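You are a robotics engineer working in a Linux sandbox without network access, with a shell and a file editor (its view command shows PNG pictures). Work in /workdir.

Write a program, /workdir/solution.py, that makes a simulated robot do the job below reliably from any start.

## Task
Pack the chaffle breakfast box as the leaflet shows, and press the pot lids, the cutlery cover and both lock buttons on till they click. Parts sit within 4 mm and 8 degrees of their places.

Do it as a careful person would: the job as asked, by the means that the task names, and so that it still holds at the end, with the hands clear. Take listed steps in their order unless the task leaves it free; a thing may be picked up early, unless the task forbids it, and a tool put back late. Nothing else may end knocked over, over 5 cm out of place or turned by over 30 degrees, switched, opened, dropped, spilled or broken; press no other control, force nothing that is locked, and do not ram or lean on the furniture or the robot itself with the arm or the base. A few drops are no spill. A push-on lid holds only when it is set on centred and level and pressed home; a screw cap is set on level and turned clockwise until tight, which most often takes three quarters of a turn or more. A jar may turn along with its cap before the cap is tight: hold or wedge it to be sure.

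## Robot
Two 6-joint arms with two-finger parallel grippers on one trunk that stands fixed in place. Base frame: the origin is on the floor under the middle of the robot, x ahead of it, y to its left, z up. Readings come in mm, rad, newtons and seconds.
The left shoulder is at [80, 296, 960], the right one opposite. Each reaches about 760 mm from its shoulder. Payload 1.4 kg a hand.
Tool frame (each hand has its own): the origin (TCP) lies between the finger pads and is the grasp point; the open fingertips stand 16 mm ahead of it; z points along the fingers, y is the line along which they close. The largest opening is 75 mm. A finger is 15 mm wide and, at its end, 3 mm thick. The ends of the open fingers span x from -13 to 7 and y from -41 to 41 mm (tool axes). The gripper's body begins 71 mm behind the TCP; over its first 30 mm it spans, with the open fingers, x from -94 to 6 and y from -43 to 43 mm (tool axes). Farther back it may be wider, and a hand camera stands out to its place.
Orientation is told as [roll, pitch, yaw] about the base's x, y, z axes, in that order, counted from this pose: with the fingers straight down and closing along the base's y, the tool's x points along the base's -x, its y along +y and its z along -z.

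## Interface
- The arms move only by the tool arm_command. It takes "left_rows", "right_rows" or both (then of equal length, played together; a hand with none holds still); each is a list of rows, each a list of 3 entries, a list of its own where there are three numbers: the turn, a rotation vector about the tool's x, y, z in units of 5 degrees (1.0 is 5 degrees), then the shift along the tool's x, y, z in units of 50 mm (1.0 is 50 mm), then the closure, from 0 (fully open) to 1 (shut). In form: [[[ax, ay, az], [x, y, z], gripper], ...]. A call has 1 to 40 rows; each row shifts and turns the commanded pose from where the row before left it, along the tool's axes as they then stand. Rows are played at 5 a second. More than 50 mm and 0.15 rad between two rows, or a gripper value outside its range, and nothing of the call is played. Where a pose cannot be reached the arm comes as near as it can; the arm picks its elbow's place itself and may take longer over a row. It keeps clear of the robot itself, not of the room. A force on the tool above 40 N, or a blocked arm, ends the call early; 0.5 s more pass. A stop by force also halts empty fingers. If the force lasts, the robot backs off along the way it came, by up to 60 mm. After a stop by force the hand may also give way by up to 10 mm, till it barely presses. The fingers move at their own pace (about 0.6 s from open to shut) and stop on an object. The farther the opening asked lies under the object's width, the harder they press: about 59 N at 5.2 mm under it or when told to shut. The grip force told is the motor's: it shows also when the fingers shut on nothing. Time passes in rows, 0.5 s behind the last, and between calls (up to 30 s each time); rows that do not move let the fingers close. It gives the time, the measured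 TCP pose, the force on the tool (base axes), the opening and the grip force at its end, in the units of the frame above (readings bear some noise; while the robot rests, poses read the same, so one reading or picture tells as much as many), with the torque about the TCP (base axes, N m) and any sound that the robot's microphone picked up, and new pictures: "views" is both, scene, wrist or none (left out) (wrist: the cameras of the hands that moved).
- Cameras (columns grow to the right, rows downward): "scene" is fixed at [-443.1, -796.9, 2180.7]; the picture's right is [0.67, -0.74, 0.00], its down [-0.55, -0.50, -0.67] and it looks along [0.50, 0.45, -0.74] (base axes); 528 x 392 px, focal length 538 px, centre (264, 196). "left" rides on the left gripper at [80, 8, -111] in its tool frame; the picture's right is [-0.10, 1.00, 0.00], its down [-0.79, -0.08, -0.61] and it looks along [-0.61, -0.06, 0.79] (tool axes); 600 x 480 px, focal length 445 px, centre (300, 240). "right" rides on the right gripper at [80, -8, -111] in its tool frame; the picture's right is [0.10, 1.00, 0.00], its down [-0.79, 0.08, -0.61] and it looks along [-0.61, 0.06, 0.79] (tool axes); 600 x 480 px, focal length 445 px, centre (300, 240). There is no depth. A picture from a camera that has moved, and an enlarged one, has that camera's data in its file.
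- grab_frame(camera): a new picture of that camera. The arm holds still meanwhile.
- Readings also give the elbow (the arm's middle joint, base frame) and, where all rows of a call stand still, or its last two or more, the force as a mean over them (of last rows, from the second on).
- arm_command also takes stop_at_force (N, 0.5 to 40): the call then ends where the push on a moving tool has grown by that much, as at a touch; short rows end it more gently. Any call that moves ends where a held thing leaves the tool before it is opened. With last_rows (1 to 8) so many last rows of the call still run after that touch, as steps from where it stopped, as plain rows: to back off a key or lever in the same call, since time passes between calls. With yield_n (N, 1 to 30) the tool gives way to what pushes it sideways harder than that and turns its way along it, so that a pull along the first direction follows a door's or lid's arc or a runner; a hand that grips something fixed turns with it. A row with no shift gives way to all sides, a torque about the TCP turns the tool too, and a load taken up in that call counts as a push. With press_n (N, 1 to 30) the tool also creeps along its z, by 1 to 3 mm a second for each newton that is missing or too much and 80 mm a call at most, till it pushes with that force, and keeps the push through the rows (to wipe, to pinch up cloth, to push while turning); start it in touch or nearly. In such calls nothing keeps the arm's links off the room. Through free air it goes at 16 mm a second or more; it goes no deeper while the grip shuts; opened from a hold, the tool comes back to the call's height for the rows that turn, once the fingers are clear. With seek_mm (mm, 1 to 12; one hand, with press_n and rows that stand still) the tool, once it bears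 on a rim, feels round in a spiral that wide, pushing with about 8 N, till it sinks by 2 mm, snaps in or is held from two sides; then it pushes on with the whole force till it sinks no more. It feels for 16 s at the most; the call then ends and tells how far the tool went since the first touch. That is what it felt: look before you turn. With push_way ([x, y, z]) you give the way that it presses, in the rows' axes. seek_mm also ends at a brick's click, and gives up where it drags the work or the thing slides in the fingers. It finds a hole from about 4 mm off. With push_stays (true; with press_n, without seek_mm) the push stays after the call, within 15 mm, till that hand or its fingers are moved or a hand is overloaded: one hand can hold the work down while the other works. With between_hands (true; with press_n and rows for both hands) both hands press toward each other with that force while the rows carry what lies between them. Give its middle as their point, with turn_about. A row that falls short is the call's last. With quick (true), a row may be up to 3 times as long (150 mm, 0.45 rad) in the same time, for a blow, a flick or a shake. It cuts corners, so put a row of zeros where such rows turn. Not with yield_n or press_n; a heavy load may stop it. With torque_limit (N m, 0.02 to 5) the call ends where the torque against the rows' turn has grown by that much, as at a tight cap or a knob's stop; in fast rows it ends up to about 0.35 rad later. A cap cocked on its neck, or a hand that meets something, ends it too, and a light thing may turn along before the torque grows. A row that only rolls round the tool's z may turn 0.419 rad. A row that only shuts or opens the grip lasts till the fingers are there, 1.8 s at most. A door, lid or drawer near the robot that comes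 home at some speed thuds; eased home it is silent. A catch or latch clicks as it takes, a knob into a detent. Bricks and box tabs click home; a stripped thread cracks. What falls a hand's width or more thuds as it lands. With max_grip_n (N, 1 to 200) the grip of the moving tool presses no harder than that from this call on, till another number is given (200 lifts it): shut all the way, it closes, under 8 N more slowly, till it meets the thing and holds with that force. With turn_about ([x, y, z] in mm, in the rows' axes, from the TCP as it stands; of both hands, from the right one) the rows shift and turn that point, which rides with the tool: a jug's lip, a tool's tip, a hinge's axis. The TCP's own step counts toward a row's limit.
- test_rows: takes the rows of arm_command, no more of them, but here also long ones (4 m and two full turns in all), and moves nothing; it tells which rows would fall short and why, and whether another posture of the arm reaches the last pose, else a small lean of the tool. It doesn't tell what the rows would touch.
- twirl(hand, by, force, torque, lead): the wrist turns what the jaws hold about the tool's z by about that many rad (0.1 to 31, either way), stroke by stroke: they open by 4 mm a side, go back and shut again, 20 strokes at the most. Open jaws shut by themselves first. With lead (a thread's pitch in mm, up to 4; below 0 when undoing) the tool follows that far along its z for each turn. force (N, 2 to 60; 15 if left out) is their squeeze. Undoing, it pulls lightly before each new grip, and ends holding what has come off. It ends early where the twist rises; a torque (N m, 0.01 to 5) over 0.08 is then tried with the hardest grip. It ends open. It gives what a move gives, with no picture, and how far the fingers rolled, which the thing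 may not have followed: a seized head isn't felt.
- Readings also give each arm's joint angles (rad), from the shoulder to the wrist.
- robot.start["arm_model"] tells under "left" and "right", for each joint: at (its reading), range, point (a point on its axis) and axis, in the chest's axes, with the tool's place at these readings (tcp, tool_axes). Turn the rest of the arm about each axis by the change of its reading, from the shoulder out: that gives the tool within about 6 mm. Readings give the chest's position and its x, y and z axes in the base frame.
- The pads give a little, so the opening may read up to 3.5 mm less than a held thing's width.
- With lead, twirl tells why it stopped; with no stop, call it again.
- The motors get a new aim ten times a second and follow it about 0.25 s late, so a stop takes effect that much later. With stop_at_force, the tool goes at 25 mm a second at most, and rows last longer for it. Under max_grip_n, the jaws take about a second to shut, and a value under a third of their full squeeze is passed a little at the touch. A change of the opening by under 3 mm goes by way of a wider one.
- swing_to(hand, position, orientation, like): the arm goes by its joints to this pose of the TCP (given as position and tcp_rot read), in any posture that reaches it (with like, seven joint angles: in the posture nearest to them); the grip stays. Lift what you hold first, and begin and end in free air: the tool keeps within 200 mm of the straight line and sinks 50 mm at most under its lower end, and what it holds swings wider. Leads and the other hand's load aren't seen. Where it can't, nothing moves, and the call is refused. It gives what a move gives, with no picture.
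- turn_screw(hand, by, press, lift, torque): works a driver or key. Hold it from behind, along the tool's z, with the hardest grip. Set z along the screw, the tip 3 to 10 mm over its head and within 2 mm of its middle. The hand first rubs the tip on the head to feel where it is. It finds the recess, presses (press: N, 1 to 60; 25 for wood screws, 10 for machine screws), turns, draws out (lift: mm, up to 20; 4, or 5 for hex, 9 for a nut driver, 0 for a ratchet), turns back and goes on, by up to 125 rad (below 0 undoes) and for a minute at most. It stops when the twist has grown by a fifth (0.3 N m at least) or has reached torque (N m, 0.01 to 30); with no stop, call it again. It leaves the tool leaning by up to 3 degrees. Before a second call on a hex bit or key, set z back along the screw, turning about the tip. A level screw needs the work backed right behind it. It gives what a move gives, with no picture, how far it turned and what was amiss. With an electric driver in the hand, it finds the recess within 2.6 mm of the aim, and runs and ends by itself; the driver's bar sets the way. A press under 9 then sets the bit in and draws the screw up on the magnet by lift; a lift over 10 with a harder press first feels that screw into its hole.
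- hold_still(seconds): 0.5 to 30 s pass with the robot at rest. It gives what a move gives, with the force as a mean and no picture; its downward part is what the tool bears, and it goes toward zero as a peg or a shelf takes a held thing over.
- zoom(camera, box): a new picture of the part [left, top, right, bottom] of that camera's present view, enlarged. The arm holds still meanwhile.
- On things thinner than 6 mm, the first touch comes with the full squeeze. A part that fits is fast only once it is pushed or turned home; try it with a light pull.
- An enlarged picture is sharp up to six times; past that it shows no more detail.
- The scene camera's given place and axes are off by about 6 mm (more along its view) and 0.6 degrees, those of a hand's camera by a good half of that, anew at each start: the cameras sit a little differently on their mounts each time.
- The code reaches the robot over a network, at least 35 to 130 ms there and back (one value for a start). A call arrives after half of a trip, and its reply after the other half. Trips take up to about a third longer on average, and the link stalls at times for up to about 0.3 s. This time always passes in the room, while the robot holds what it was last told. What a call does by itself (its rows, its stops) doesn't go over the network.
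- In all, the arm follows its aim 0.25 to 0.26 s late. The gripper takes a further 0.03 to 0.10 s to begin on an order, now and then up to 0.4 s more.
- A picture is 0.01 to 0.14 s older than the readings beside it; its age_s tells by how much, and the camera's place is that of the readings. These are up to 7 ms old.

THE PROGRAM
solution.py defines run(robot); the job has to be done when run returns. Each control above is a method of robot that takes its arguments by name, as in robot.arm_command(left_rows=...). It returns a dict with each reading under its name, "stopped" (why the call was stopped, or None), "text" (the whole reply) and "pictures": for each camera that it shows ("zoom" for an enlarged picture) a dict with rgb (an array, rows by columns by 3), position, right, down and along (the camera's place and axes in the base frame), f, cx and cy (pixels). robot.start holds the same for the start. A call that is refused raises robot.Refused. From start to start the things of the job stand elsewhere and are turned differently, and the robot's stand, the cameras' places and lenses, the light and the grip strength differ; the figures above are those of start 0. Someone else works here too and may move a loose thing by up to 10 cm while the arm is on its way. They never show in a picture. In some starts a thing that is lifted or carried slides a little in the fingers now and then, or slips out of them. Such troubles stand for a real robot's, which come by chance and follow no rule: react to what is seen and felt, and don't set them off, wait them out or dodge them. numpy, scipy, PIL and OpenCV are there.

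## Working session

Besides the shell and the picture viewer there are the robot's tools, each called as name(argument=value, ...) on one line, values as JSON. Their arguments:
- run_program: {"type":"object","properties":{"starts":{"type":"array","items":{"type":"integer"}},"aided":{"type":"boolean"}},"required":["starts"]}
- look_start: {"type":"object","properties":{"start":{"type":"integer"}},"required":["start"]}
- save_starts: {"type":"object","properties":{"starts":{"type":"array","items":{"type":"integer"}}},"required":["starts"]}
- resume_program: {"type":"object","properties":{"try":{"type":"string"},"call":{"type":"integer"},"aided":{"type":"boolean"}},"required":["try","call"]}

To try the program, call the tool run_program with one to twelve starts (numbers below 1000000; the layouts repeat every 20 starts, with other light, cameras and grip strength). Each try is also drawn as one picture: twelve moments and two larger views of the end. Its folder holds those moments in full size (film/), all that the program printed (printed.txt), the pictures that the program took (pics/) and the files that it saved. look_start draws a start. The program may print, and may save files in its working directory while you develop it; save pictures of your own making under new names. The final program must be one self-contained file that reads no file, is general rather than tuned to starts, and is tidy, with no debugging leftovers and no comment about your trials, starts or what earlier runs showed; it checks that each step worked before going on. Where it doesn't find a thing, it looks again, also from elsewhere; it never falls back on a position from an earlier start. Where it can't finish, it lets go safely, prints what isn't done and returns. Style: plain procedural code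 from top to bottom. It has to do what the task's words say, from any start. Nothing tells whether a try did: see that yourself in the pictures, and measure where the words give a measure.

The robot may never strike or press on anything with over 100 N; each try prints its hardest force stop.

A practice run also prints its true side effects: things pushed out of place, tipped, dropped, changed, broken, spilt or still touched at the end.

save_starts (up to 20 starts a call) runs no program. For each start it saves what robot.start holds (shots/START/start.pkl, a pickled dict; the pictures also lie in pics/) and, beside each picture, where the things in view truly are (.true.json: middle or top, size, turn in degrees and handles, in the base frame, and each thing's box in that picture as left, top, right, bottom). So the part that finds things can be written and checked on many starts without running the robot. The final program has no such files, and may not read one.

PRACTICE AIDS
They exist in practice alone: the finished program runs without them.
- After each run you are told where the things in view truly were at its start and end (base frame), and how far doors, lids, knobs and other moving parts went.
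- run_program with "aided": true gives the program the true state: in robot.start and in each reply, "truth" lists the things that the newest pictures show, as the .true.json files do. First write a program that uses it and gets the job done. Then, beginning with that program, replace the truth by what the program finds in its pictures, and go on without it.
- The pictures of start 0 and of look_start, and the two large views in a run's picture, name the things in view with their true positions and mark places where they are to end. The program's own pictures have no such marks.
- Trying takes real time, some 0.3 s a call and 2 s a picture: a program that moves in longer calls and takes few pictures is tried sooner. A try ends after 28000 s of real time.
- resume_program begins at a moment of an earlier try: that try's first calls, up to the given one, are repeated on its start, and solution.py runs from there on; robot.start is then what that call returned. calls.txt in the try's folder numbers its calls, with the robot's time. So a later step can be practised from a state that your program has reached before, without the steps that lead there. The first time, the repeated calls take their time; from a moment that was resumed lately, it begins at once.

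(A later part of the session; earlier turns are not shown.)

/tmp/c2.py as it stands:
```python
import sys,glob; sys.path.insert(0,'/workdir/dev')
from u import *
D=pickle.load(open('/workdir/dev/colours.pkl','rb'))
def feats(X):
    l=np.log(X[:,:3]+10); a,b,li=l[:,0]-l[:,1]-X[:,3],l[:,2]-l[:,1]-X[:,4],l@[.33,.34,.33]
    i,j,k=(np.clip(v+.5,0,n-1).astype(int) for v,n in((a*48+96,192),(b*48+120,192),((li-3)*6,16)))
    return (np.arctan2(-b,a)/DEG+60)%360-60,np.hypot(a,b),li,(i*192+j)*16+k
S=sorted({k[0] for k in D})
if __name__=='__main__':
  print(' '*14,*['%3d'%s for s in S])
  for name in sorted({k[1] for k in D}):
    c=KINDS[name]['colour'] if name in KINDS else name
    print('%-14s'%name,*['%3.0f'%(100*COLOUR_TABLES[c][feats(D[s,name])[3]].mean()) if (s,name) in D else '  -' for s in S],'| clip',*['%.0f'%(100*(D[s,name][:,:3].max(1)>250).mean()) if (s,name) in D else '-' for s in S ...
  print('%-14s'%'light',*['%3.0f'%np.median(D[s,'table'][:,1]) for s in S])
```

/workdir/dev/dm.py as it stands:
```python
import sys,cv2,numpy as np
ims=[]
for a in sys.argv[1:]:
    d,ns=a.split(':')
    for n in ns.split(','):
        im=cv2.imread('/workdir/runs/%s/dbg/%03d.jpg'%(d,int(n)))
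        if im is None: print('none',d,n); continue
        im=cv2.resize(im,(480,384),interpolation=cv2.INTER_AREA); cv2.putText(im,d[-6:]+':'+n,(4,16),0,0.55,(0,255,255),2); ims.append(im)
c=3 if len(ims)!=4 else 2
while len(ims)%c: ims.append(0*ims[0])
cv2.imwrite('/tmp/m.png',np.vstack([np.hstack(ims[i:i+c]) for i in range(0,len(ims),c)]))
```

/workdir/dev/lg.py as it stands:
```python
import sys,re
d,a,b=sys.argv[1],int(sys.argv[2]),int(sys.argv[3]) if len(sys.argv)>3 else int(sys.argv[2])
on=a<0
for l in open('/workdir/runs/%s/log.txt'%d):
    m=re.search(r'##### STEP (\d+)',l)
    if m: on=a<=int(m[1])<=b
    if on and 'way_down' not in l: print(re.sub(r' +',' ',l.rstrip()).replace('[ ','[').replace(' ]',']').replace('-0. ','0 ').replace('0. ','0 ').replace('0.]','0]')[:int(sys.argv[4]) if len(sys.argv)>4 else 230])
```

```bash
cd /workdir; cat > /tmp/c3.py <<'E'
from c2 import *
for name in ('board','stand','rack','cover','cheese pot','spoon','fork','sausage','chaffle','syrup pot','box','short divider','table'):
  for tag,sel in (('ok  ',lambda X:X[:,:3].max(1)<=245),('clip',lambda X:X[:,:3].max(1)>245)):
    R=[]
    for s in S:
        if (s,name) in D and sel(D[s,name]).sum()>30:
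            X=D[s,name]; h,st,li,_=feats(X[sel(X)]); R.append([*np.percentile(h,(10,50,90)),*np.percentile(st,(10,50,90))])
    if R:
        R=np.array(R); print('%-13s'%name,tag,len(R),'hue10 %.0f med %.0f..%.0f 90 %.0f'%(R[:,0].min(),R[:,1].min(),R[:,1].max(),R[:,2].max()),' str10 %.2f med %.2f..%.2f 90 %.2f'%(R[:,3].min(),R[:,4].min(),R[:,4].max(),R[:,5].max()))
print(COLOURS)
for s in (15,6,18,9):
    X=D[s,'board']; print(s,np.percentile(feats(X)[0],(10,50,90)),np.percentile(feats(X)[1],(10,50,90)),np.median(X,0))
E
cd /tmp; python3 c3.py
```

```text
board         ok   17 hue10 45 med 50..54 90 57  str10 0.32 med 0.43..0.53 90 0.59
board         clip 5 hue10 50 med 52..62 90 75  str10 0.31 med 0.39..0.47 90 0.50
stand         ok   18 hue10 37 med 48..52 90 56  str10 0.25 med 0.52..0.58 90 0.66
rack          ok   18 hue10 40 med 42..46 90 242  str10 0.01 med 0.18..0.21 90 0.26
rack          clip 14 hue10 29 med 33..57 90 77  str10 0.02 med 0.07..0.17 90 0.19
cover         ok   18 hue10 46 med 48..51 90 53  str10 0.16 med 0.19..0.22 90 0.24
cover         clip 6 hue10 48 med 49..79 90 84  str10 0.11 med 0.18..0.21 90 0.23
cheese pot    ok   18 hue10 53 med 57..205 90 224  str10 0.05 med 0.09..0.15 90 0.23
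cheese pot    clip 7 hue10 40 med 45..77 90 84  str10 0.08 med 0.14..0.20 90 0.22
spoon         ok   18 hue10 34 med 47..52 90 58  str10 0.65 med 0.97..1.19 90 1.39
spoon         clip 1 hue10 45 med 47..47 90 49  str10 0.85 med 0.94..0.94 90 1.06
fork          ok   18 hue10 66 med 76..78 90 80  str10 0.62 med 1.03..1.38 90 1.64
fork          clip 2 hue10 74 med 75..79 90 79  str10 0.97 med 1.07..1.47 90 1.52
sausage       ok   18 hue10 25 med 31..34 90 36  str10 0.44 med 0.65..0.74 90 0.81
chaffle       ok   18 hue10 52 med 56..58 90 61  str10 0.69 med 0.87..0.96 90 1.08
chaffle       clip 8 hue10 55 med 59..63 90 73  str10 0.54 med 0.66..0.82 90 0.93
syrup pot     ok   18 hue10 20 med 44..58 90 62  str10 0.22 med 0.90..1.19 90 1.55
syrup pot     clip 1 hue10 47 med 50..50 90 52  str10 0.13 med 0.13..0.13 90 0.20
box           ok   18 hue10 46 med 52..56 90 62  str10 0.14 med 0.19..0.23 90 0.26
box           clip 4 hue10 40 med 46..62 90 78  str10 0.11 med 0.16..0.20 90 0.24
short divider ok   18 hue10 50 med 104..109 90 113  str10 0.59 med 0.82..0.92 90 1.06
table         ok   18 hue10 -12 med 116..224 90 274  str10 0.00 med 0.01..0.02 90 0.05
{'table': (-360, 720, -1, 0.085, 3.9), 'white': (25, 85, 0.115, 0.38, 4.3), 'green': (92, 130, 0.4, 9, 0), 'teal': (155, 185, 0.3, 9, 0), 'blue': (192, 230, 0.22, 9, 0), 'pale blue': (175, 240, 0.085, 0.33, 4.3), 'yellow': (67, 90, 0.7, 9, 0), 'orange': (39, 66, 0.82, 9, 0), 'golden': (46, 69, 0.66, 1.3, 0), 'brown': (21, 42, 0.42, 0.98, 0), 'red': (-8, 20, 0.55, 9, 0), 'wood': (44, 66, 0.42, 0.85, 0), 'warm': (5, 75, 0.25, 9, 0), 'greenish': (85, 150, 0.12, 9, 0), 'pale': (-360, 720, 0.07, 0.36, 3.8)}
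15 [45.9  50.54 53.62] [0.37 0.42 0.5 ] [229.   194.   149.    -0.12   0.07]
6 [51.5  57.13 71.25] [0.31 0.42 0.51] [254.   208.   153.    -0.04   0.06]
18 [50.19 58.7  73.81] [0.33 0.41 0.52] [255.   207.   146.    -0.02   0.01]
9 [47.61 53.18 54.52] [0.36 0.53 0.58] [201.   165.   116.    -0.13   0.1 ]
```

```bash
cd /workdir; python3 dev/lg.py 021_start14 0 0 200 | tail -32; python3 dev/dm.py 021_start14:50,51,52,53,54
```

```text
 273.9 c183 p51 grab -> opening 9.50
 273.9 c183 p51 drag box [11.5 -159.9 0 0 0 0] lean25 roll0
 280.5 c186 p51 settle -> [3.1 -0.2 0]
 282.9 c188 p51 drag -> [426. -25. 779.]
 284.2 c190 p52 observe box s0.47 d[-0.5 0.9 0 0.1 0.2 0.6] warp [-0.1 -0.1 -0.1 0 -0.1 -0]
 284.2 c190 p52 grab left short divider [648. 214. 775.] mark 5.33 which 0 span 11 UNSOUND lean21 roll16 at [-3. 0 52.] slant [16. 0 -10]
 291.2 c193 p53 observe stand s0.54 d[-1.3 0.4 -0.2 0 0 0.1] short divider s0.97 d[-1.1 1.1 0.1 0.1 0 0.1] warp [-0.3 0.1 -0.6 0 -0.1 -0]
 296.1 c197 p53 lower -> [12. 0] left -5.33 F [-9. 2. 1.] xy [-2.1 0.4]
 301.1 c200 p53 grab -> opening 2.70
 302.0 c201 p53 drag stand [-4. -40.4 0 0 0 -11.3] lean12 roll0
 309.8 c206 p53 drag -> [646. 222. 752.]
 309.8 c206 p53 grab left long divider [672. 203. 775.] mark 10.88 which 0 span 5 lean60 roll1 at [27. 0 51.] slant [1. 0 -4.]
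 317.6 c209 p54 observe stand s0.09 d[0 0 0 0 0 0] long divider s0.39 d[2.9 3.3 -0.1 0 0.1 -2.1] warp [-0.4 0.2 0 0 0 -0]
 317.6 c209 p54 find_again -> stand False [646. 222. 752.] -126.02
 317.6 c209 p54 find_again -> long divider True [659. 233. 775.] -124.51
 317.6 c209 p54 observe stand s0.21 d[0 0 0 0 0 0] long divider s0.63 d[0.1 0 0 0 0 -0] warp [0 0 0 0 0 0]
 317.6 c209 p54 recover !!! the long divider has shifted [18.1, 55.1]
 317.6 c209 p54 grab left long divider [659. 232. 775.] mark 13.38 which 0 span 4 lean56 roll0 at [13. 0 51.] slant [0 0 -4.]
 323.3 c212 p55 observe stand s0.17 d[0 0 0 0 0 0] long divider s0.08 d[0 0 0 0 0 0] warp [0 0 0 0 0 -0]
 323.3 c212 p55 find_again -> stand False [646. 222. 752.] -126.02
 323.3 c212 p55 find_again -> long divider False [659. 232. 775.] -124.55
 323.3 c212 p55 recover !!! the long divider is not where it was [25.0, 55.1]
 323.3 c212 p55 look_for stand
 335.4 c222 p60 find_again -> stand False [646. 222. 752.] -126.02
 350.0 c232 p65 find_again -> stand False [646. 222. 752.] -126.02
 363.6 c242 p70 find_again -> stand False [646. 222. 752.] -126.02
 363.6 c242 p70 recover !!! the stand is not to be seen [25.0, 55.1]
 363.6 c242 p70 look_for stand
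 378.1 c252 p75 find_again -> stand False [646. 222. 752.] -126.02
 391.3 c262 p80 find_again -> stand False [646. 222. 752.] -126.02
 407.5 c272 p85 find_again -> stand False [646. 222. 752.] -126.02
 407.5 c272 p85 GIVING UP STEP 0 the stand is not to be seen
```

View /tmp/m.png

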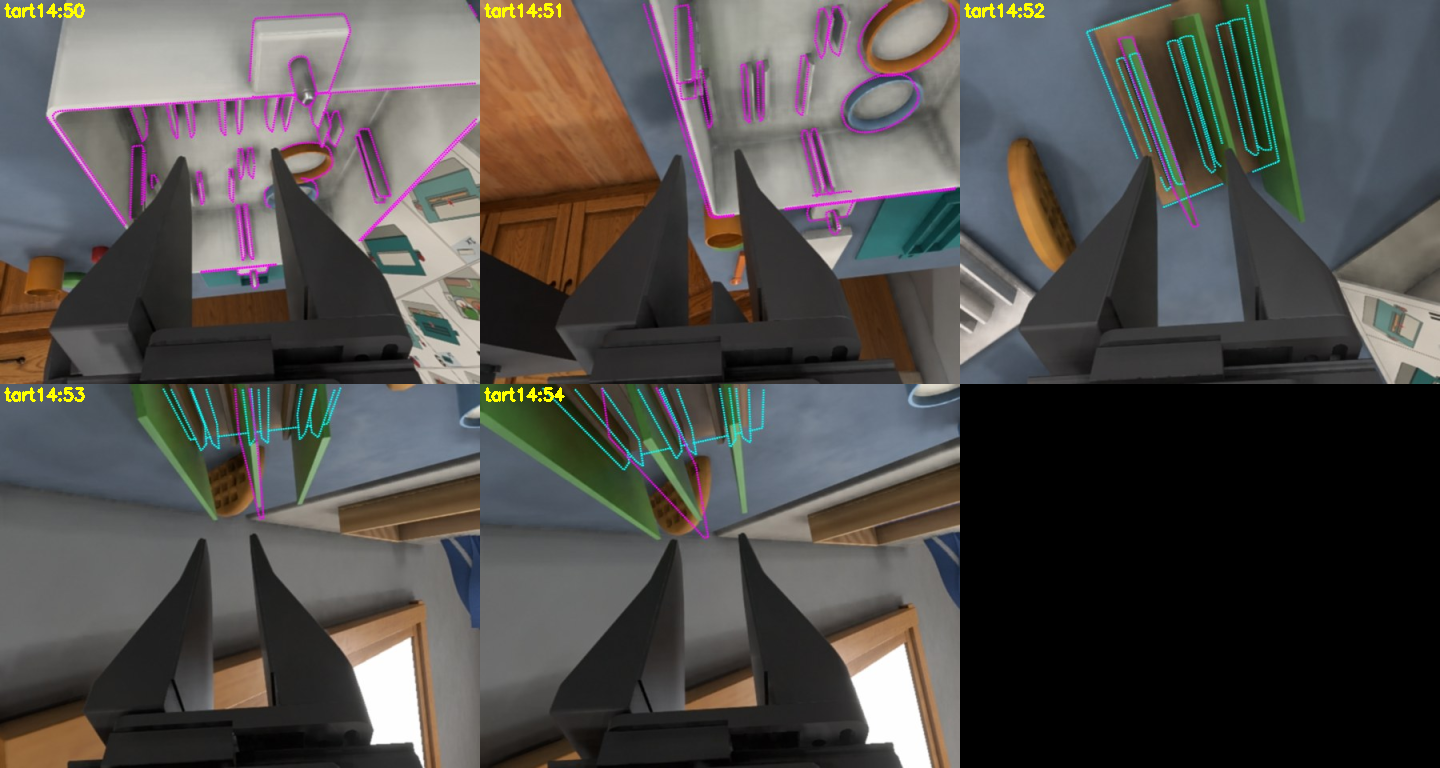

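```bash
cd /workdir; python3 dev/lg.py 021_start15 17 18 200 | head -50; python3 dev/dm.py 021_start15:61,62,64,65,66,72,73,74
```

```text
 338.0 c234 p61 ##### STEP 17 fork
 338.0 c234 p61 grab right fork [337. -395. 745.] mark 13.59 which 0 span 11 lean10 roll0 at [-3. 0 18.] slant [0 0 0]
 344.8 c237 p62 observe fork s0.93 d[0.7 1.4 -0.2 0 -0.1 -0] warp [-0.1 0.1 -0.6 0 0 -0]
 348.4 c240 p62 lower -> [0] left -0.21 F [0 -1. 1.] xy [0.8 -0.5]
 350.3 c242 p62 grab -> opening 10.30
 351.9 c244 p63 set_down right fork [449. 2. 805.] drop 7.01 lean10 roll0
 364.1 c249 p65 observe box s0.95 d[1.1 0.9 0 0 0 -0.1] lid s0.75 d[0.5 0.6 -0.1 0 0 -0.5] fork s0.76 d[0.5 0.6 1. 0.2 -0.1 0.4] warp [-0.5 0.2 0.1 0 0 -0]
 371.5 c256 p65 settle -> [-0.8 -0.8 -0.1]
 373.2 c258 p65 lower -> [11. 7.] left 6.63 F [8. 6. -2.] xy [-0.9 -0.2]
 374.5 c259 p65 let_go -> 13.00
 378.9 c263 p67 observe box s0.96 d[0.1 -0.4 0 0 0 -0.4] lid s0.61 d[1.8 -0.9 -0.1 0 0 -0.4] fork s0.27 d[0 0 0 0 0 0] warp [0.2 0.4 -0.4 -0.1 0 -0.1]
 378.9 c263 p67 seat_error -> fork [0.9 1.9 0.1] 0.35
 378.9 c263 p67 recover !!! the fork is not in its seat [48.6, 13.8]
 378.9 c263 p67 look_for fork
 395.3 c274 p72 find_anyhow -> fork [(array([447., -2., 805.]), array([-0.01, 0.18, 0.98]))]
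 395.3 c274 p72 look_for -> [447. -2. 810] [-0.01 0.18 0.98]
 395.3 c274 p72 grab right fork [447. -2. 810] mark 10.22 which 0 span 12 lean9 roll0 at [4. 0 17.] slant [-11. 0 0]
 402.1 c277 p73 observe box s1.00 d[0 0 0 0 0 0] fork s0.73 d[-1.4 -1.2 0.1 0 -0.1 -0.3] warp [0.1 -0.1 -0.2 0 0 -0]
 402.1 c277 p73 recover !!! the fork has shifted [48.6, 35.9]
 402.1 c277 p73 grab right fork [445. -1. 810] mark 10.05 which 0 span 12 lean6 roll1 at [13. 0 18.] slant [-10 0 2.]
 406.0 c280 p74 observe box s1.00 d[0 0 0 0 0 0] fork s0.74 d[0.2 -0.2 0 0 0 -0.1] warp [0 0 -0.2 0 0 -0]
 409.0 c282 p74 lower -> [0] left 0.14 F [4. 4. 2.] xy [-0.1 0.5]
 411.9 c285 p74 recover !!! the fingers did not shut on the fork [48.6, 40.2]
 413.3 c286 p74 grab left fork [446. -1. 809.] mark 10.41 which 0 span 12 lean10 roll1 at [-3. 0 18.] slant [-10 0 2.]
 421.4 c290 p75 observe box s1.00 d[0 0 0 0 0 0] fork s0.91 d[0.6 0.3 -0.3 -0.1 0.1 0.8] warp [0 0 -0.6 0 0 0]
 427.3 c295 p75 lower -> [0] left 0.26 F [5. -4. 1.] xy [-0.5 0.1]
 431.4 c299 p75 GIVING UP STEP 17 the fingers did not shut on the fork
 440.7 c305 p75 === CHECKPOINT step 18 call 305 cpu 72 rss 310 23:43
 440.7 c305 p75 ##### STEP 18 spoon
 440.7 c305 p75 grab right spoon [281. -374. 744.] mark 14.27 which 0 span 11 lean10 roll0 at [3. 0 19.] slant [0 0 0]
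 447.0 c308 p76 observe spoon s0.74 d[0.7 1.6 0.1 0 0 -0.1] warp [0 0.1 0.2 0 0 -0]
 452.2 c313 p76 lower -> [0] left -1.17 F [3. 1. -1.] xy [0.8 -0.3]
 454.3 c315 p76 grab -> opening 9.90
 455.9 c317 p77 set_down right spoon [425. -1. 805.] drop 7.83 lean10 roll0
 463.8 c321 p79 observe box s0.79 d[1.2 -2.7 -0.1 0.1 0 0.2] lid s0.74 d[0.8 -1.4 0 0 0 0.6] spoon s0.72 d[0.5 0.4 -0.3 -0.5 -0.5 0.1] warp [-0.2 -0.9 -0.1 0 0.1 0.1]
 474.1 c331 p79 lower -> [11. 7.8] left 8.34 F [-4. -3. 0] xy [0.5 0.9]
 475.1 c332 p79 let_go -> 13.90
 478.8 c336 p81 observe box s0.91 d[0 -0.6 0 0 0 0] lid s0.78 d[0 0.1 -0.1 0 0 -0.3] spoon s0.79 d[-0.8 0.5 0.8 0 -0.2 -0.6] warp [0.1 -0.5 0.3 0 0 0]
 478.8 c336 p81 seat_error -> spoon [0.4 0.7 1.] 0.32
 481.0 c337 p81 === CHECKPOINT step 19 call 337 cpu 77 rss 333 23:44
```

View /tmp/m.png

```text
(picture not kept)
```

```bash
cd /workdir; cat src/h_grips.py; sed -n '/^def in_sight/,/^def find_box/p;/^def survey/,/^def begin/p' src/f_looking.py
```

```text
# ---------------------------------------------------------------- choosing grips

PAD = np.array([(x, 0, z) for z in np.arange(14, -11, -2.5) for x in np.arange(3, max(-13, 0.92 * z - 19), -2.5)])
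FACE_CENTRE = np.array([100, 70])


def pinch(width, corners, enough, frame=np.eye(4), merit=0.):
    """Two opposite faces of a part, across the y of a frame; enough is the area (mm2) that holds well."""
    face = np.zeros(2 * FACE_CENTRE[::-1], np.float32)
    cv2.fillConvexPoly(face, cv2.convexHull(np.round(corners + FACE_CENTRE).astype(np.int32)), 1)
    return dict(width=width, face=cv2.blur(face, (3, 3)), points=cv2.findNonZero(face)[:, 0] - FACE_CENTRE,
                enough=enough, frame=frame, merit=merit)


def area(x0, x1, z0, z1):
    return block(x0, x1, 0, 0, z0, z1)[:, ::2]


def lying_pinch(height, length, thick):
    """Across the height of a plate that has fallen over."""
    return pinch(height, area(-length / 2, length / 2, -thick / 2, thick / 2), 10 * thick, shift(z=height / 2) @ about(0, np.pi / 2), -1.)


PINCHES = {
    'long divider': [pinch(3, area(-77, 77, 2, 53), 200), lying_pinch(54, 150, 6)],
    'short divider': [pinch(3, area(-50, 50, 2, 53), 200), lying_pinch(54, 96, 6)],
    'chaffle': [pinch(12.8, 43 * np.c_[np.cos(np.linspace(0, np.pi)), np.sin(np.linspace(0, np.pi))], 170), lying_pinch(46.4, 12, 9)],
    'ice pack': [pinch(24, area(-41, 41, 5, 48), 140), lying_pinch(53, 80, 13)],
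    'sausage': [pinch(19.8, area(-36, 36, 8, 12), 50)],
    'syrup pot': [pinch(38.2, area(-2, 2, 1, 37), 70)], 'cheese pot': [pinch(38.2, area(-2, 2, 1, 37), 70)],
    'pot lid': [pinch(45.2, area(-2, 2, 1, 9), 32)], 'button': [pinch(20, area(-2, 2, 1, 12), 42)],
    'fork': [pinch(10.8, area(-65, 18, 2, 8), 50)], 'spoon': [pinch(10.8, area(-65, 18, 2, 8), 50)],
    'cover': [pinch(57.2, area(-78, 78, 1, 11), 90)],
    'lid': [pinch(49.6, area(-75, 75, 5, 16), 100)] + [pinch(2.6, area(-40, 40, 5, 16), 100, shift(y=y), -2.) for y in (-23.5, 23.5)],
    'box': [pinch(9.5, area(-4.7, 4.7, 25, 54), 130, shift(y=s * 78.1)) for s in (1, -1)]
    + [pinch(2.5, area(30 * e, 95 * e, 30, 61), 220, shift(y=s * 81.5)) for s in (1, -1) for e in (1, -1)]}
SLANTED = {'long divider': 1., 'short divider': 1., 'chaffle': 1.2, 'ice pack': 1.2, 'sausage': 0.8,
           'lid': 0.3, 'cover': 0.15, 'fork': 0.4, 'spoon': 0.4}
DROPS = {'sausage': (0, 8), 'ice pack': (0, 26), 'fork': (6, 11), 'spoon': (6, 11), 'chaffle': (0, 8)}
RELEASE = {'fork': 3, 'spoon': 3}
LEVEL_MERIT = np.array([-np.inf, 0, 1.4, 2.3, 2.8, 3.])
HOVER = 45.


def shape_grips(name, which, tools):
    """Centres tool poses, in the part's frame, between the faces of their pinches and tells how well they hold.

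    A tool may come at a slant; 'grip' is its pose once the part has turned into the fingers.
    A grip is 'sound' if the part may be lifted with it.
    """
    count = len(tools)
    out = dict(which=which, tool=tools.copy(), grip=tools.copy(), sound=np.zeros(count, bool),
               span=np.zeros(count), width=np.zeros(count), mark=np.zeros(count))
    for k, faces in enumerate(PINCHES[name]):
        these = which == k
        local = inverse(faces['frame']) @ tools[these]
        pads, sign = apply(local, PAD), np.sign(local[:, 1, 1])
        across = local[:, :3, 1] * sign[:, None]
        reaches, areas, middle = [], [], 0
        for s in (1, -1):
            way = (s * faces['width'] / 2 - pads[..., 1]) / across[:, 1:2]
            hits = pads[..., ::2] + way[..., None] * across[:, None, ::2]
            touch = lookup(faces['face'], hits + FACE_CENTRE)
            reaches.append(np.where(touch > 0.3, s * way, -200).max(1, initial=-200))
            areas.append(touch.sum(1) * 6.25)
            middle = middle + (touch * hits[..., 0]).sum(1) / (2 * touch.sum(1) + 1e-6)
        local[:, :3, 3] += across * (reaches[0] - reaches[1])[:, None] / 2
        slant, hold = np.arccos(np.minimum(across[:, 1], 1)), np.minimum(*areas) / faces['enough']
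        square = screw(np.c_[0 * across, unit(np.cross(across, [0, 1, 0])) * slant[:, None]]) @ local
        square[:, :3, 3] = local[:, :3, 3] * [1, 0, 1]
        lever = abs(middle - apply(inverse(faces['frame']), [KINDS[name]['middle']])[0, 0])
        out['tool'][these], out['grip'][these] = faces['frame'] @ local, faces['frame'] @ square
        out['span'][these], out['width'][these] = sum(reaches), faces['width']
        out['sound'][these] = (hold > 0.6) & (slant < (0.08 if 'divider' in name else 0.22))
        out['mark'][these] = np.where((hold > 0.25) & (slant < SLANTED.get(name, 0) + 0.01),
                                      faces['merit'] + 4 * np.minimum(hold, 1) - lever / 30 - 3 * slant, -np.inf)
    return out


def some_of(table, rows):
    return {key: column[rows] for key, column in table.items()}


def together(*tables):
    return {key: np.concatenate([table[key] for table in tables]) for key in tables[0]}


def best_of(table, count=None):
    order = np.argsort(-table['mark'])
    return some_of(table, order[np.isfinite(table['mark'][order])][:count])


def spots_on(name, which):
    """Poses on the upper faces of pinches."""
    spots = np.zeros((len(which), 4, 4))
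    for k, faces in enumerate(PINCHES[name]):
        x, z = faces['points'][RANDOM.integers(len(faces['points']), size=(2, (which == k).sum()))].T
        spots[which == k] = faces['frame'] @ shift(x[:, 0], 0, z.max(1))
    return spots


def pad_spots(count):
    return shift(*-PAD[RANDOM.integers(len(PAD) // 2, size=count)].T)


def square_grips(name, count):
    """Grips that come square to the faces."""
    which = RANDOM.integers(len(PINCHES[name]), size=count)
    turns = about(1, np.pi + RANDOM.uniform(-1.3, 1.3, count) * RANDOM.choice([0.3, 1], count)) @ about(2, RANDOM.choice([0, np.pi], count))
    return shape_grips(name, which, spots_on(name, which) @ turns @ pad_spots(count))


def slanting_grips(hand, part, count=20000):
    """Grips that come from where the arm can reach."""
    name, away, batches = part['kind'], (centre_of(part) - shoulder(hand))[:2], []
    least = np.arcsin(np.clip((norm(away) - 600) / 240, 0, 0.75))
    while len(batches) < 15 and sum(np.isfinite(batch['mark']).sum() for batch in batches) < 1500:
        which = RANDOM.integers(len(PINCHES[name]), size=count)
        yaw, lean, roll = RANDOM.uniform([-1.3, least, -2.1], [1.3, 1.3, 2.1], (count, 3)).T
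        yaw = np.arctan2(away[1], away[0]) + yaw * RANDOM.choice([0.4, 1], count)
        tools, spots = about(2, yaw) @ about(1, -lean) @ about(2, roll) @ about(1, np.pi), part['pose'] @ spots_on(name, which)
        tools[:, :3, 3] = spots[:, :3, 3]
        good = np.flatnonzero(abs((tools[:, :3, 1] * spots[:, :3, 1]).sum(1)) > np.cos(SLANTED[name]))
        tools, which = tools[good] @ pad_spots(len(good)), which[good]
        good = np.flatnonzero(tools[:, 2, 3] + (tools[:, 2, :3] @ np.vstack(BODY + CAMERA).T).min(1) > TABLE + 2)
        good = good[comfort(hand, tools[good]) > 0][:3000]
        batches.append(shape_grips(name, which[good], inverse(part['pose']) @ tools[good]))
    return together(*batches)


def comfort(hand, tools, q=None):
    """How easily the arm takes tool poses: 1 with room to spare, below 0 where it cannot."""
    q = solve_joints(hand, tools) if q is None else q
    reach = 516 * (np.cos(0.09) - np.cos((np.nan_to_num(q[..., 2]) - 0.24) / 2))
    return np.minimum(np.minimum(joint_room(hand, q) / 0.15, reach / 20), 1)


def rate(hand, tools, openings, worth, maps, lift):
    """Marks for tool poses at which to take or leave a part, coming from and going to a height above."""
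    shape = tools.shape[:-2]
    tools, openings, worth = tools.reshape(-1, 4, 4), np.broadcast_to(openings, shape).ravel(), np.broadcast_to(worth, shape).ravel()
    marks, worth = np.full(len(tools), -np.inf), worth - np.arccos(np.clip(-tools[:, 2, 2], -1, 1)) ** 2
    some = np.flatnonzero(np.isfinite(worth) & (tools[:, 2, 2] < -0.25))
    for height in (lift, 0):
        q = solve_joints(hand, shift(z=height) @ tools[some])
        ease = comfort(hand, None, q)
        worth[some] += ease
        some, q = some[ease > 0.1], q[ease > 0.1]
    marks[some] = worth[some] + LEVEL_MERIT[clearance(tools[some], openings[some], maps)] - 0.12 * abs(q - true_joints(hand))[:, 5]
    cramped = np.isfinite(marks[some]) & (norm((tools[some, :3, 3] - shoulder(hand))[:, :2]) < 370)
    marks[some[cramped][body_gap(hand, q[cramped]) < 0]] = -np.inf
    return marks.reshape(shape)


def spin_of(name, numbers):
    """Turns about a part's spin axis, chosen by numbers from 0 to 1."""
    shape = KINDS[name]
    angles = {2: 2 * np.pi * numbers, 0: 0.7 * (2 * numbers - 1) * abs(2 * numbers - 1), None: 0 * numbers}[shape['spin']]
    return shift(*shape['middle']) @ about(shape['spin'] or 0, angles) @ shift(*-shape['middle'])


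def taking(part, maps):
    """The task of picking a part up. A way of doing it: the spin of the grip about the part, and the opening."""
    name = part['kind']

    def tools_for(grips, ways):
        return (part['pose'] @ spin_of(name, ways[:, 0]) @ grips['tool'][:, None],
                np.minimum(grips['span'][:, None] + 7 + 22 * ways[:, 1].clip(0, 1), FULL_OPENING))

    def judge(hand, grips, ways):
        tools, openings = tools_for(grips, ways)
        tipping = abs((part['pose'] @ (grips['tool'] - grips['grip']))[:, 2, 1:2])
        return rate(hand, tools, openings, -(6 if 'divider' in name else 0 if name == 'sausage' else 3) * tipping - openings / 60, maps, HOVER)
    return dict(key='take', judge=judge, tools=tools_for, size=2, count=4 if KINDS[name]['spin'] is None else 40)


def seating(part, seat, maps):
    """The task of setting a part into its seat. A way of doing it: its spin, its end for end, the height to let go from."""
    name, lift = part['kind'], max(25., TABLE + RIM + 14 - seat[2, 3])

    def drop_for(ways):
        return np.interp(ways[:, 2], (0.23, 1), DROPS.get(name, (0, 0)))

    def poses_for(ways):
        return seat @ about(2, np.pi * (ways[:, 1] > 0.5) * KINDS[name]['flip']) @ spin_of(name, ways[:, 0])

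    def judge(hand, grips, ways):
        tools = shift(z=drop_for(ways)) @ poses_for(ways) @ grips['grip'][:, None]
        worth = -0.15 * drop_for(ways) - 3 * (ways[:, 1] > 0.5) * (name == 'lid')
        return rate(hand, tools, grips['width'][:, None] + (0 if name in RELEASE else 4), worth, maps, lift)
    return dict(key='leave', judge=judge, drop=drop_for, poses=poses_for, size=3, lift=lift,
                count=40 if KINDS[name]['spin'] is not None else 12 if name in DROPS else 4)


def parking(part, maps, hands, reserved=()):
    """The task of standing a part on a free spot within reach of one of the hands. A way of doing it: turn and place."""
    shape, here = KINDS[part['kind']], centre_of(part)[:2]
    taken = np.where(WORLD['table'], maps[0], 2 * TABLE)
    stamp(taken, reserved)
    room = cv2.distanceTransform((taken < TABLE + 2).astype(np.uint8), cv2.DIST_L2, 3)
    spots = np.argwhere(room[::5, ::5] > 16 + shape['size'][1] / 2) * 5 + ORIGIN
    spots = spots[np.argsort(np.min([np.maximum(norm(spots - shoulder(h)[:2]), 480) for h in hands], 0) + norm(spots - here) / 5)[:2500]]

    def poses_for(ways):
        x, y = spots[(ways[:, 1] % 1 * len(spots)).astype(int)].T
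        return shift(x, y, TABLE) @ about(2, 2 * np.pi * ways[:, 0])

    def judge(hand, grips, ways):
        poses = poses_for(ways)
        free = room[cells(apply(poses, shape['cloud']))].min(1)
        far = np.min([norm(poses[:, :2, 3] - shoulder(h)[:2]) for h in hands], 0)
        worth = np.where(free > 14, np.minimum(free, 35) / 12 - 3, -np.inf) - np.maximum(far - 480, 0) / 30 - norm(poses[:, :2, 3] - here) / 400
        return rate(hand, poses @ grips['grip'][:, None], grips['width'][:, None] + 10, worth, maps, HOVER)
    return dict(key='leave', judge=judge, drop=lambda ways: 0 * ways[:, 0], poses=poses_for, size=2, lift=HOVER, count=240)


def with_task(hand, grips, task, known=None, more=1):
    """The grips that serve for a task as well, each with its best way of doing it; known ways are varied."""
    count = task['count'] * more
    ways = (RANDOM.permuted(np.indices((count, task['size']))[0], axis=0) + RANDOM.random((count, task['size']))) / count
    if known is not None:
        varied = known[RANDOM.integers(len(known), size=count // 3)]
        ways = np.vstack([known[:2], varied + RANDOM.normal(size=varied.shape) * RANDOM.choice([0.015, 0.1], varied.shape), ways[:count // 4 + 1]])
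    marks = task['judge'](hand, grips, ways)
    return best_of({**grips, 'mark': grips['mark'] + marks.max(1), task['key']: ways[marks.argmax(1)]})


def improved(hand, name, grips, tasks, rounds=3):
    """Of the grips and of variations of the best, those that serve for all the tasks, the best first."""
    grips = best_of(grips)
    for task in tasks:
        grips = with_task(hand, grips, task)
    for turn in range(rounds if len(grips['mark']) else 0):
        parents = some_of(grips, (RANDOM.random(200) ** 2 * min(len(grips['mark']), 16)).astype(int))
        slanting = abs(parents['tool'] - parents['grip']).max((1, 2)) > 0.005
        moves = RANDOM.normal(size=(200, 6)) * [5, 0, 3, 0.1, 0.16, 0.1] * RANDOM.choice([0.25, 1], (200, 1)) * 0.8 ** turn
        moves[~slanting, 3::2] = 0
        children = shape_grips(name, parents['which'], parents['tool'] @ screw(moves))
        children = best_of(some_of(children, children['sound'] >= parents['sound']))
        for task in tasks:
            children = with_task(hand, children, task, grips[task['key']][:8])
        grips = best_of(together(grips, children))
    return grips


def top_mark(grips):
    return grips['mark'].max(initial=-np.inf)


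def sound_first(grips):
    return some_of(grips, grips['sound']) if grips['sound'].any() else grips


def picks(hand, part, maps):
    """The ways for a hand to get hold of a part, the best first; only the sound ones if there are any."""
    name, task = part['kind'], taking(part, maps)
    grips = sound_first(improved(hand, name, square_grips(name, 300 if KINDS[name]['spin'] is not None else 1500), [task]))
    if name in SLANTED and not (top_mark(grips) > 7 and grips['sound'][0]):
        grips = best_of(together(grips, improved(hand, name, slanting_grips(hand, part), [task], rounds=8)))
    return sound_first(grips)


def leavings(hand, name, task):
    """The grips with which a hand can set a part down, the best first."""
    return sound_first(improved(hand, name, square_grips(name, 20000 // max(task['count'], 25)), [task], rounds=2))


# ---------------------------------------------------------------- passing a part from hand to hand

HAND_BALLS = np.array([(x, s * y, z, r, s) for s in (1, -1) for x, y, z, r in
                       ((-2, 1, 10, 7), (-7, 2, -1, 11), (-13, 4, -17, 18), (-12, 8, -42, 19), (-40, 8, -48, 22))]
                      + [(x, y, -82, 42, 0) for x in (-22, -66) for y in (-31, 31)]
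                      + [(-44, 0, -130, 36, 0), (-44, 0, -175, 40, 0), (86, 0, -120, 27, 0), (35, 0, -120, 22, 0)], float)


def hand_balls(tools, openings):
    return apply(tools, HAND_BALLS[:, :3] + np.multiply.outer(openings, HAND_BALLS[:, 4:] * [0, 0.5, 0]))


def backing(name, grip):
    """How far back along its fingers a hand must go from a grip for them to be clear of the part."""
    return FINGERTIP + 6 - apply(inverse(grip), KINDS[name]['hull'])[:, 2].min()


def varied(grips, count):
    """The best grips, leaving out those that are much like a better one."""
    for step in (5, 7, 10, 14, 20):
        keys = np.c_[grips['which'], grips['grip'][:, :3, 3] / step, grips['grip'][:, :3, 2] * 28 / step, grips['grip'][:, :3, 1]].round()
        rows = np.sort(np.unique(keys, axis=0, return_index=True)[1])
        if len(rows) < 1.5 * count:
            break
    return some_of(grips, rows[:count])


def plan_handover(hand, name, given, taken, maps):
    """The best pair of grips for giving and for taking a part, with the part's pose in the air; None if there is none."""
    given, other, shape = varied(given, 50), OTHER[hand], KINDS[name]
    taken = varied(taken, 4000 // (len(given['mark']) + 4))
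    turns = shape['alike'][::9 if shape['spin'] is not None else 1]
    taken = together(*[{**taken, 'grip': turn @ taken['grip']} for turn in turns])
    radii, giver, gaps = HAND_BALLS[:, 3], hand_balls(given['grip'], given['width']).astype(np.float32), np.inf
    for back in (0, 25):
        taker = hand_balls(taken['grip'] @ shift(z=-back), taken['width'] + 18).astype(np.float32)
        gaps = np.minimum(gaps, [(norm(taker[:, :, None] - balls) - radii[:, None] - radii).min((1, 2)) for balls in giver])
        body = (norm(taker[:, 10:, None] - shape['cloud']) - radii[10:, None]).min((1, 2))
        gaps = np.where(body > 0, gaps, -1)
    marks = np.where(gaps > 3, given['mark'][:, None] + taken['mark'] + np.minimum(gaps, 12) / 6, -np.inf)
    for _ in range(12):
        i, j = np.unravel_index(marks.argmax(), marks.shape)
        if not np.isfinite(marks[i, j]):
            break
        poses = shift(*RANDOM.uniform([300, -160, TABLE + 110], [480, 160, TABLE + 240], (12000, 3)).T)
        poses[:, :3, :3] = Rotation.from_quat(RANDOM.normal(size=(len(poses), 4))).as_matrix()
        ease = np.ones(len(poses))
        for h, tool, spare in ((hand, given['grip'][i], 5), (other, taken['grip'][j], 30)):
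            for back in (0, backing(name, tool) + spare):
                ease = np.minimum(ease, comfort(h, poses @ tool @ shift(z=-back)))
                poses, ease = poses[ease > 0.5], ease[ease > 0.5]
        q, other_q = solve_joints(hand, poses @ given['grip'][i]), solve_joints(other, poses @ taken['grip'][j])
        a, b = balls(hand, q), balls(other, other_q)
        apart = norm(a[:, :, None] - b[:, None]) - ARM_BALLS[:, 4:] - ARM_BALLS[:, 4]
        room = np.min([apart[:, :10].min((1, 2)), apart[:, :, :10].min((1, 2)), body_gap(hand, q) + 10, body_gap(other, other_q) + 10,
                       arm_gap(other, other_q, home(hand)) - 30, headroom(hand, q, maps), headroom(other, other_q, maps), above(poses, shape['cloud'], maps[-1])], 0)
        if (room > 20).any():
            worth = np.where(room > 20, ease + np.minimum(room, 50) / 50 - (poses[:, 2, 3] - TABLE) / 150, -np.inf)
            return dict(given=some_of(given, [i]), taken=some_of(taken, [j]), pose=poses[worth.argmax()], mark=marks[i, j])
        marks -= 0.3 * np.outer(given['grip'][:, :3, 2] @ given['grip'][i, :3, 2] > 0.95, taken['grip'][:, :3, 2] @ taken['grip'][j, :3, 2] > 0.95)
        marks[i, j] = -np.inf
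    return None
def in_sight(hand, q, points):
    """Which points lie in the picture beside the fingers, and the rays to them, for each set of joint angles."""
    view = planned_view(hand, home(hand))
    free = np.pad(cv2.erode(1 - paint(view, view['robot']), np.ones((15, 15)))[8:-8, 8:-8], 8)
    cameras = links(hand, q)[6] @ mount(hand)
    u = np.clip(pixels(view, apply(inverse(cameras), points)), 0, [599, 479]).astype(int)
    return free[u[..., 1], u[..., 0]] > 0, points - cameras[:, None, :3, 3]


def effort(hand, q):
    return abs(q - true_joints(hand)).max(-1)


def look_from(hand, choices, maps):
    """A picture from the first of the choices that the arm can get to."""
    for q in choices[:6]:
        try:
            travel(hand, q, maps, rest=1)
            return take(hand)
        except Setback:
            pass
    raise Setback(f'the {hand} camera has no place to look from')


def note_box(view, fit, elsewhere):
    if elsewhere:
        SPOTS.append(fit[0])
    note_sightings(view, {len(SPOTS) - 1: fit})
    calibrate()
    WORLD['box']['pose'] = SPOTS[-1]


def find_box():
def survey(low, high, times=2):
    """Pictures that show each spot of a stretch of the table so many times."""
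    maps, views = relief(), []
    x, y = np.meshgrid(np.arange(low[0], high[0], 30), np.arange(low[1], high[1], 30))
    spots = np.c_[x.ravel(), y.ravel(), np.full(x.size, TABLE + 15)]
    need = np.full(len(spots), float(times))
    for hand in SIDE:
        own = spots[:, 1] * SIDE[hand] > -150
        q = camera_choices(hand, spots[own], (330, 500), maps, 2500) if own.any() else []
        if not len(q):
            continue
        seen, rays = in_sight(hand, q, spots)
        seen = seen * np.clip((620 - norm(rays)) / 120, 0, 1) * np.clip((-unit(rays)[..., 2] - 0.42) / 0.2, 0, 1)
        share = np.where((spots[:, 1] * SIDE[hand] > -40) | (hand == 'right'), 1, 0.1)
        while len(views) < 24:
            gain = np.minimum(seen, need) @ share
            if gain.max() < min(22, 0.12 * len(spots)):
                break
            views.append(look_from(hand, q[np.argsort(-gain / (1 + 0.15 * effort(hand, q)))], maps))
            alike = norm(q - true_joints(hand))
            need = np.maximum(need - seen[alike.argmin()], 0)
            seen[alike < 0.5] = 0
    return views


def begin(robot):
```

```bash
cd /workdir; python3 dev/lg.py 021_start3 0 5 190 | grep -v -E "set_down right (syrup|cheese|pot)|TEXT" | tail -75
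```

```text
 303.6 c210 p55 observe long divider s0.96 d[-1. 0.1 1.8 0 1. 0.1] warp [0 0.3 0 0 0 -0.1]
 316.0 c216 p55 set_down left long divider [413. -66. 743.] drop 0.00 lean27 roll0
 325.0 c220 p57 observe box s0.77 d[-0.2 1.2 0 -0.1 0 0.5] long divider s0.90 d[-3.2 -1.1 -2.1 -0.3 -1.2 0.4] warp [0.3 0.9 0.2 -0.1 -0.2 0.1]
 329.3 c224 p57 settle -> [0 0.6 0.7]
 335.0 c230 p57 lower -> [56. 51. 37.4 23.8 10.1 -3.5] left 0.26 F [4. -5. 2.] xy [0.8 -0.5]
 338.1 c235 p59 observe box s0.76 d[0.1 0 0 -0.1 0 0.1] long divider s0.96 d[0.4 -0.2 0.2 -0.3 -0.1 -0.2] warp [0.2 0.8 0.8 -0.1 0 0.2]
 338.1 c235 p59 seat_error -> long divider [0.3 0.1 0.2] 0.43
 340.6 c236 p59 === CHECKPOINT step 1 call 236 cpu 59 rss 303 23:41
 340.6 c236 p59 ##### STEP 1 short divider
 340.6 c236 p59 grab right short divider [603. 193. 775.] mark 5.82 which 0 span 3 lean66 roll0 at [44. 0 49.] slant [0 0 0]
 349.7 c240 p60 observe stand s0.30 d[0 0 0 0 0 0] short divider s0.98 d[1. -2.5 -0.1 0.1 0 -0.3] warp [-0.3 -0.2 -0.1 0 0 0]
 355.1 c244 p60 lower -> [8. 0] left 2.14 F [-11. -8. 3.] xy [0 0.9]
 358.6 c248 p60 grab -> opening 2.20
 360.3 c250 p61 hand_over right short divider [435. 31. 860] [-10 0 49.] mark 10.17
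 369.4 c255 p63 observe short divider s0.95 d[-0.8 0.1 -0.1 0 1. 0] warp [0 0 0 0 0 -0]
 382.4 c262 p63 set_down left short divider [461. -10 743.] drop 0.00 lean42 roll0
 387.8 c266 p65 observe box s0.80 d[-0.6 0.3 0 0 -0.1 -0.4] short divider s0.95 d[-0.6 -1.1 0.1 -0.2 -1. -0] warp [-0.1 0.5 0.3 -0.1 0.1 0.1]
 398.1 c276 p65 lower -> [56. 51. 37.4 23.8 10.1 -3.5] left 0.12 F [-3. 3. 3.] xy [0.8 -0.9]
 401.6 c281 p67 observe box s0.78 d[-0.1 0 0 0 0 0.1] short divider s0.93 d[-1.9 -0.2 0.3 -0.1 0.1 -0.1] warp [0.6 0.4 0.7 0 0.1 0.1]
 401.6 c281 p67 seat_error -> short divider [-0.1 1.7 0.3] 0.22
 403.7 c282 p67 === CHECKPOINT step 2 call 282 cpu 65 rss 303 23:43
 403.7 c282 p67 ##### STEP 2 short divider
 403.7 c282 p67 grab right short divider [572. 203. 775.] mark 6.27 which 0 span 4 lean67 roll2 at [11. 0 50] slant [2. 0 1.]
 412.3 c286 p68 observe stand s0.27 d[0 0 0 0 0 0] short divider s0.91 d[2.1 -4.2 -0.3 0 0 -1.] warp [-0.6 -0.5 -0.4 0.1 -0.1 0]
 412.3 c286 p68 recover !!! the short divider has shifted [8.0, 22.0]
 412.3 c286 p68 grab left short divider [567. 202. 775.] mark 14.55 which 0 span 4 lean31 roll2 at [5. 0 54.] slant [2. 0 -3.]
 422.1 c290 p69 observe stand s0.44 d[1.5 0 0.2 -0.1 0 -0.2] short divider s0.94 d[-0.6 -0.3 -0.1 0.2 -0.1 0.6] warp [0 0 0.7 -0.1 0 0]
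 425.3 c293 p69 settle -> [1.3 -0.9 1.4]
 427.2 c295 p69 lower -> [8.2 0] left -1.22 F [7. -4. 0] xy [0.3 0.4]
 429.0 c297 p69 grab -> opening 1.90
 430.6 c299 p70 set_down left short divider [410 -121. 743.] drop 0.00 lean31 roll0
 440.9 c303 p72 observe box s0.82 d[-0.1 -0.4 0 0 -0.1 0] short divider s0.87 d[-0.1 1.2 1.3 0.3 0.3 0.1] warp [0.4 0.3 0 0.1 0 -0]
 451.9 c314 p72 lower -> [56. 51. 37.4 23.8 10.1 -3.5] left -0.23 F [2. 0 2.] xy [0.3 -0]
 455.3 c319 p74 observe box s0.72 d[0.3 0 0 0 0 -0.1] short divider s0.94 d[-1.2 0.2 0 0.3 0 0] warp [-0.2 -0.1 -0.7 -0.1 0 -0]
 455.3 c319 p74 seat_error -> short divider [0.1 -0.9 -0.1] 0.35
 457.3 c320 p74 === CHECKPOINT step 3 call 320 cpu 72 rss 335 23:44
 457.3 c320 p74 ##### STEP 5 ice pack
 457.3 c320 p74 grab left ice pack [784. 370 766.] mark -2.04 which 0 span 52 UNSOUND lean64 roll40 at [-17. 0 35.] slant [43. 0 30]
 463.5 c323 p75 observe ice pack s0.99 d[3. -0.9 -0.3 0.1 0 -0.1] warp [-0.3 0.7 -0.4 0 0 -0]
 463.5 c323 p75 recover !!! the ice pack has shifted [72.4, 22.0]
 463.5 c323 p75 grab left ice pack [784. 367. 766.] mark -1.65 which 0 span 53 UNSOUND lean63 roll38 at [-10 0 36.] slant [41. 0 34.]
 467.1 c326 p76 observe ice pack s1.00 d[-1.8 0.9 -0.2 0.1 -0.1 -0.3] warp [-0.4 0.2 -0.2 0 0 -0]
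 467.1 c326 p76 recover !!! the ice pack has shifted [72.4, 22.0]
 467.1 c326 p76 grab left ice pack [785. 369. 766.] mark -1.78 which 0 span 53 UNSOUND lean63 roll38 at [-7. 0 36.] slant [41. 0 34.]
 470.8 c329 p77 observe ice pack s1.00 d[-1.6 -0.5 -0.3 0.1 0.1 0.7] warp [-0.5 0.4 -0.2 0 0 -0.1]
 470.8 c329 p77 recover !!! the ice pack has shifted [72.4, 22.0]
 470.8 c329 p77 grab left ice pack [784. 371. 766.] mark -1.75 which 0 span 51 UNSOUND lean63 roll41 at [-1. 0 36.] slant [43. 0 29.]
 474.6 c332 p78 observe ice pack s1.00 d[1.8 -0.4 0.1 0.1 0 -0.5] warp [0.3 -0.1 0.1 0 0 0]
 483.0 c340 p78 lower -> [39. 26. 13. 0] left 1.35 F [-6. -1. 2.] xy [0.7 -1.6]
 485.8 c343 p78 settle -> [0.3 -1.7 1.4]
 489.5 c344 p78 grab -> opening 27.20
 493.2 c348 p79 in_hand False slid [0 0 0 0 0 0]
 493.2 c348 p79 set_down left ice pack [555. 10 740] drop 0.00 lean42 roll2
 498.6 c350 p80 in_hand False slid [0 0 0 0 0 0]
 498.6 c350 p80 observe ice pack s0.11 d[0 0 0 0 0 0] warp [0 0 0 0 0 -0]
 508.8 c359 p80 settle -> [5.2 -3.3 8.4]
 510.0 c360 p80 lower -> [-3.5] left 11.98 F [-2. 1. 8.] xy [6.4 -4.1]
 511.0 c362 p81 in_hand True slid [-3.6 -1.4 19. 4.2 -3.2 -5.1]
 511.0 c362 p81 observe ice pack s0.82 d[-1.3 -0.6 -1.1 -0.7 1.5 0.2] warp [0 0 0 0 0 -0]
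 517.0 c368 p81 settle -> [-2.5 0.1 -4.1]
 517.8 c369 p81 lower -> [-3.5] left -1.61 F [-2. -1. 6.] xy [-2.1 0.6]
 521.3 c372 p81 grab left ice pack [555. 10 766.] mark 10.33 which 0 span 24 lean39 roll0 at [-10 0 50] slant [0 0 0]
 524.5 c375 p82 observe ice pack s0.87 d[-4.8 -3.4 0 0 0 1.4] warp [-0.2 0.2 0.3 0 0 0]
 528.5 c379 p82 settle -> [-2.4 4.4 -5.5]
 530.3 c381 p82 lower -> [9.4 0] left -2.67 F [0 0 0] xy [-2.5 2.4]
 533.0 c384 p82 settle -> [-1.6 1.1 0]
 534.0 c385 p82 grab -> opening 23.50
 535.5 c387 p83 set_down left ice pack [479. -10 743.] drop 26.00 lean39 roll0
 540.2 c391 p85 in_hand True slid [-3.1 -0.6 3.7 0 0.3 0.2]
 540.2 c391 p85 observe box s0.74 d[0 0.2 0 0 0 0.1] ice pack s0.80 d[0.2 -0.4 0.6 0 0 -0] warp [0.4 0.4 0.1 0 0.1 0.1]
 546.7 c398 p85 settle -> [-0.7 0.6 -1.1]
 551.6 c404 p85 lower -> [56. 51. 44.8 38.5 32.2 26.] left 26.82 F [0 1. 0] xy [0.4 0.2]
 557.2 c409 p87 observe box s0.75 d[0.5 -0.6 0 0 0 0.3] ice pack s0.66 d[0.5 0 -0.3 0 0 0.3] warp [0 0.2 -0.8 0 0.1 0.1]
 557.2 c409 p87 seat_error -> ice pack [0.9 -0.4 -0.2] 0.04
 559.0 c410 p87 === CHECKPOINT step 6 call 410 cpu 84 rss 412 23:46
```

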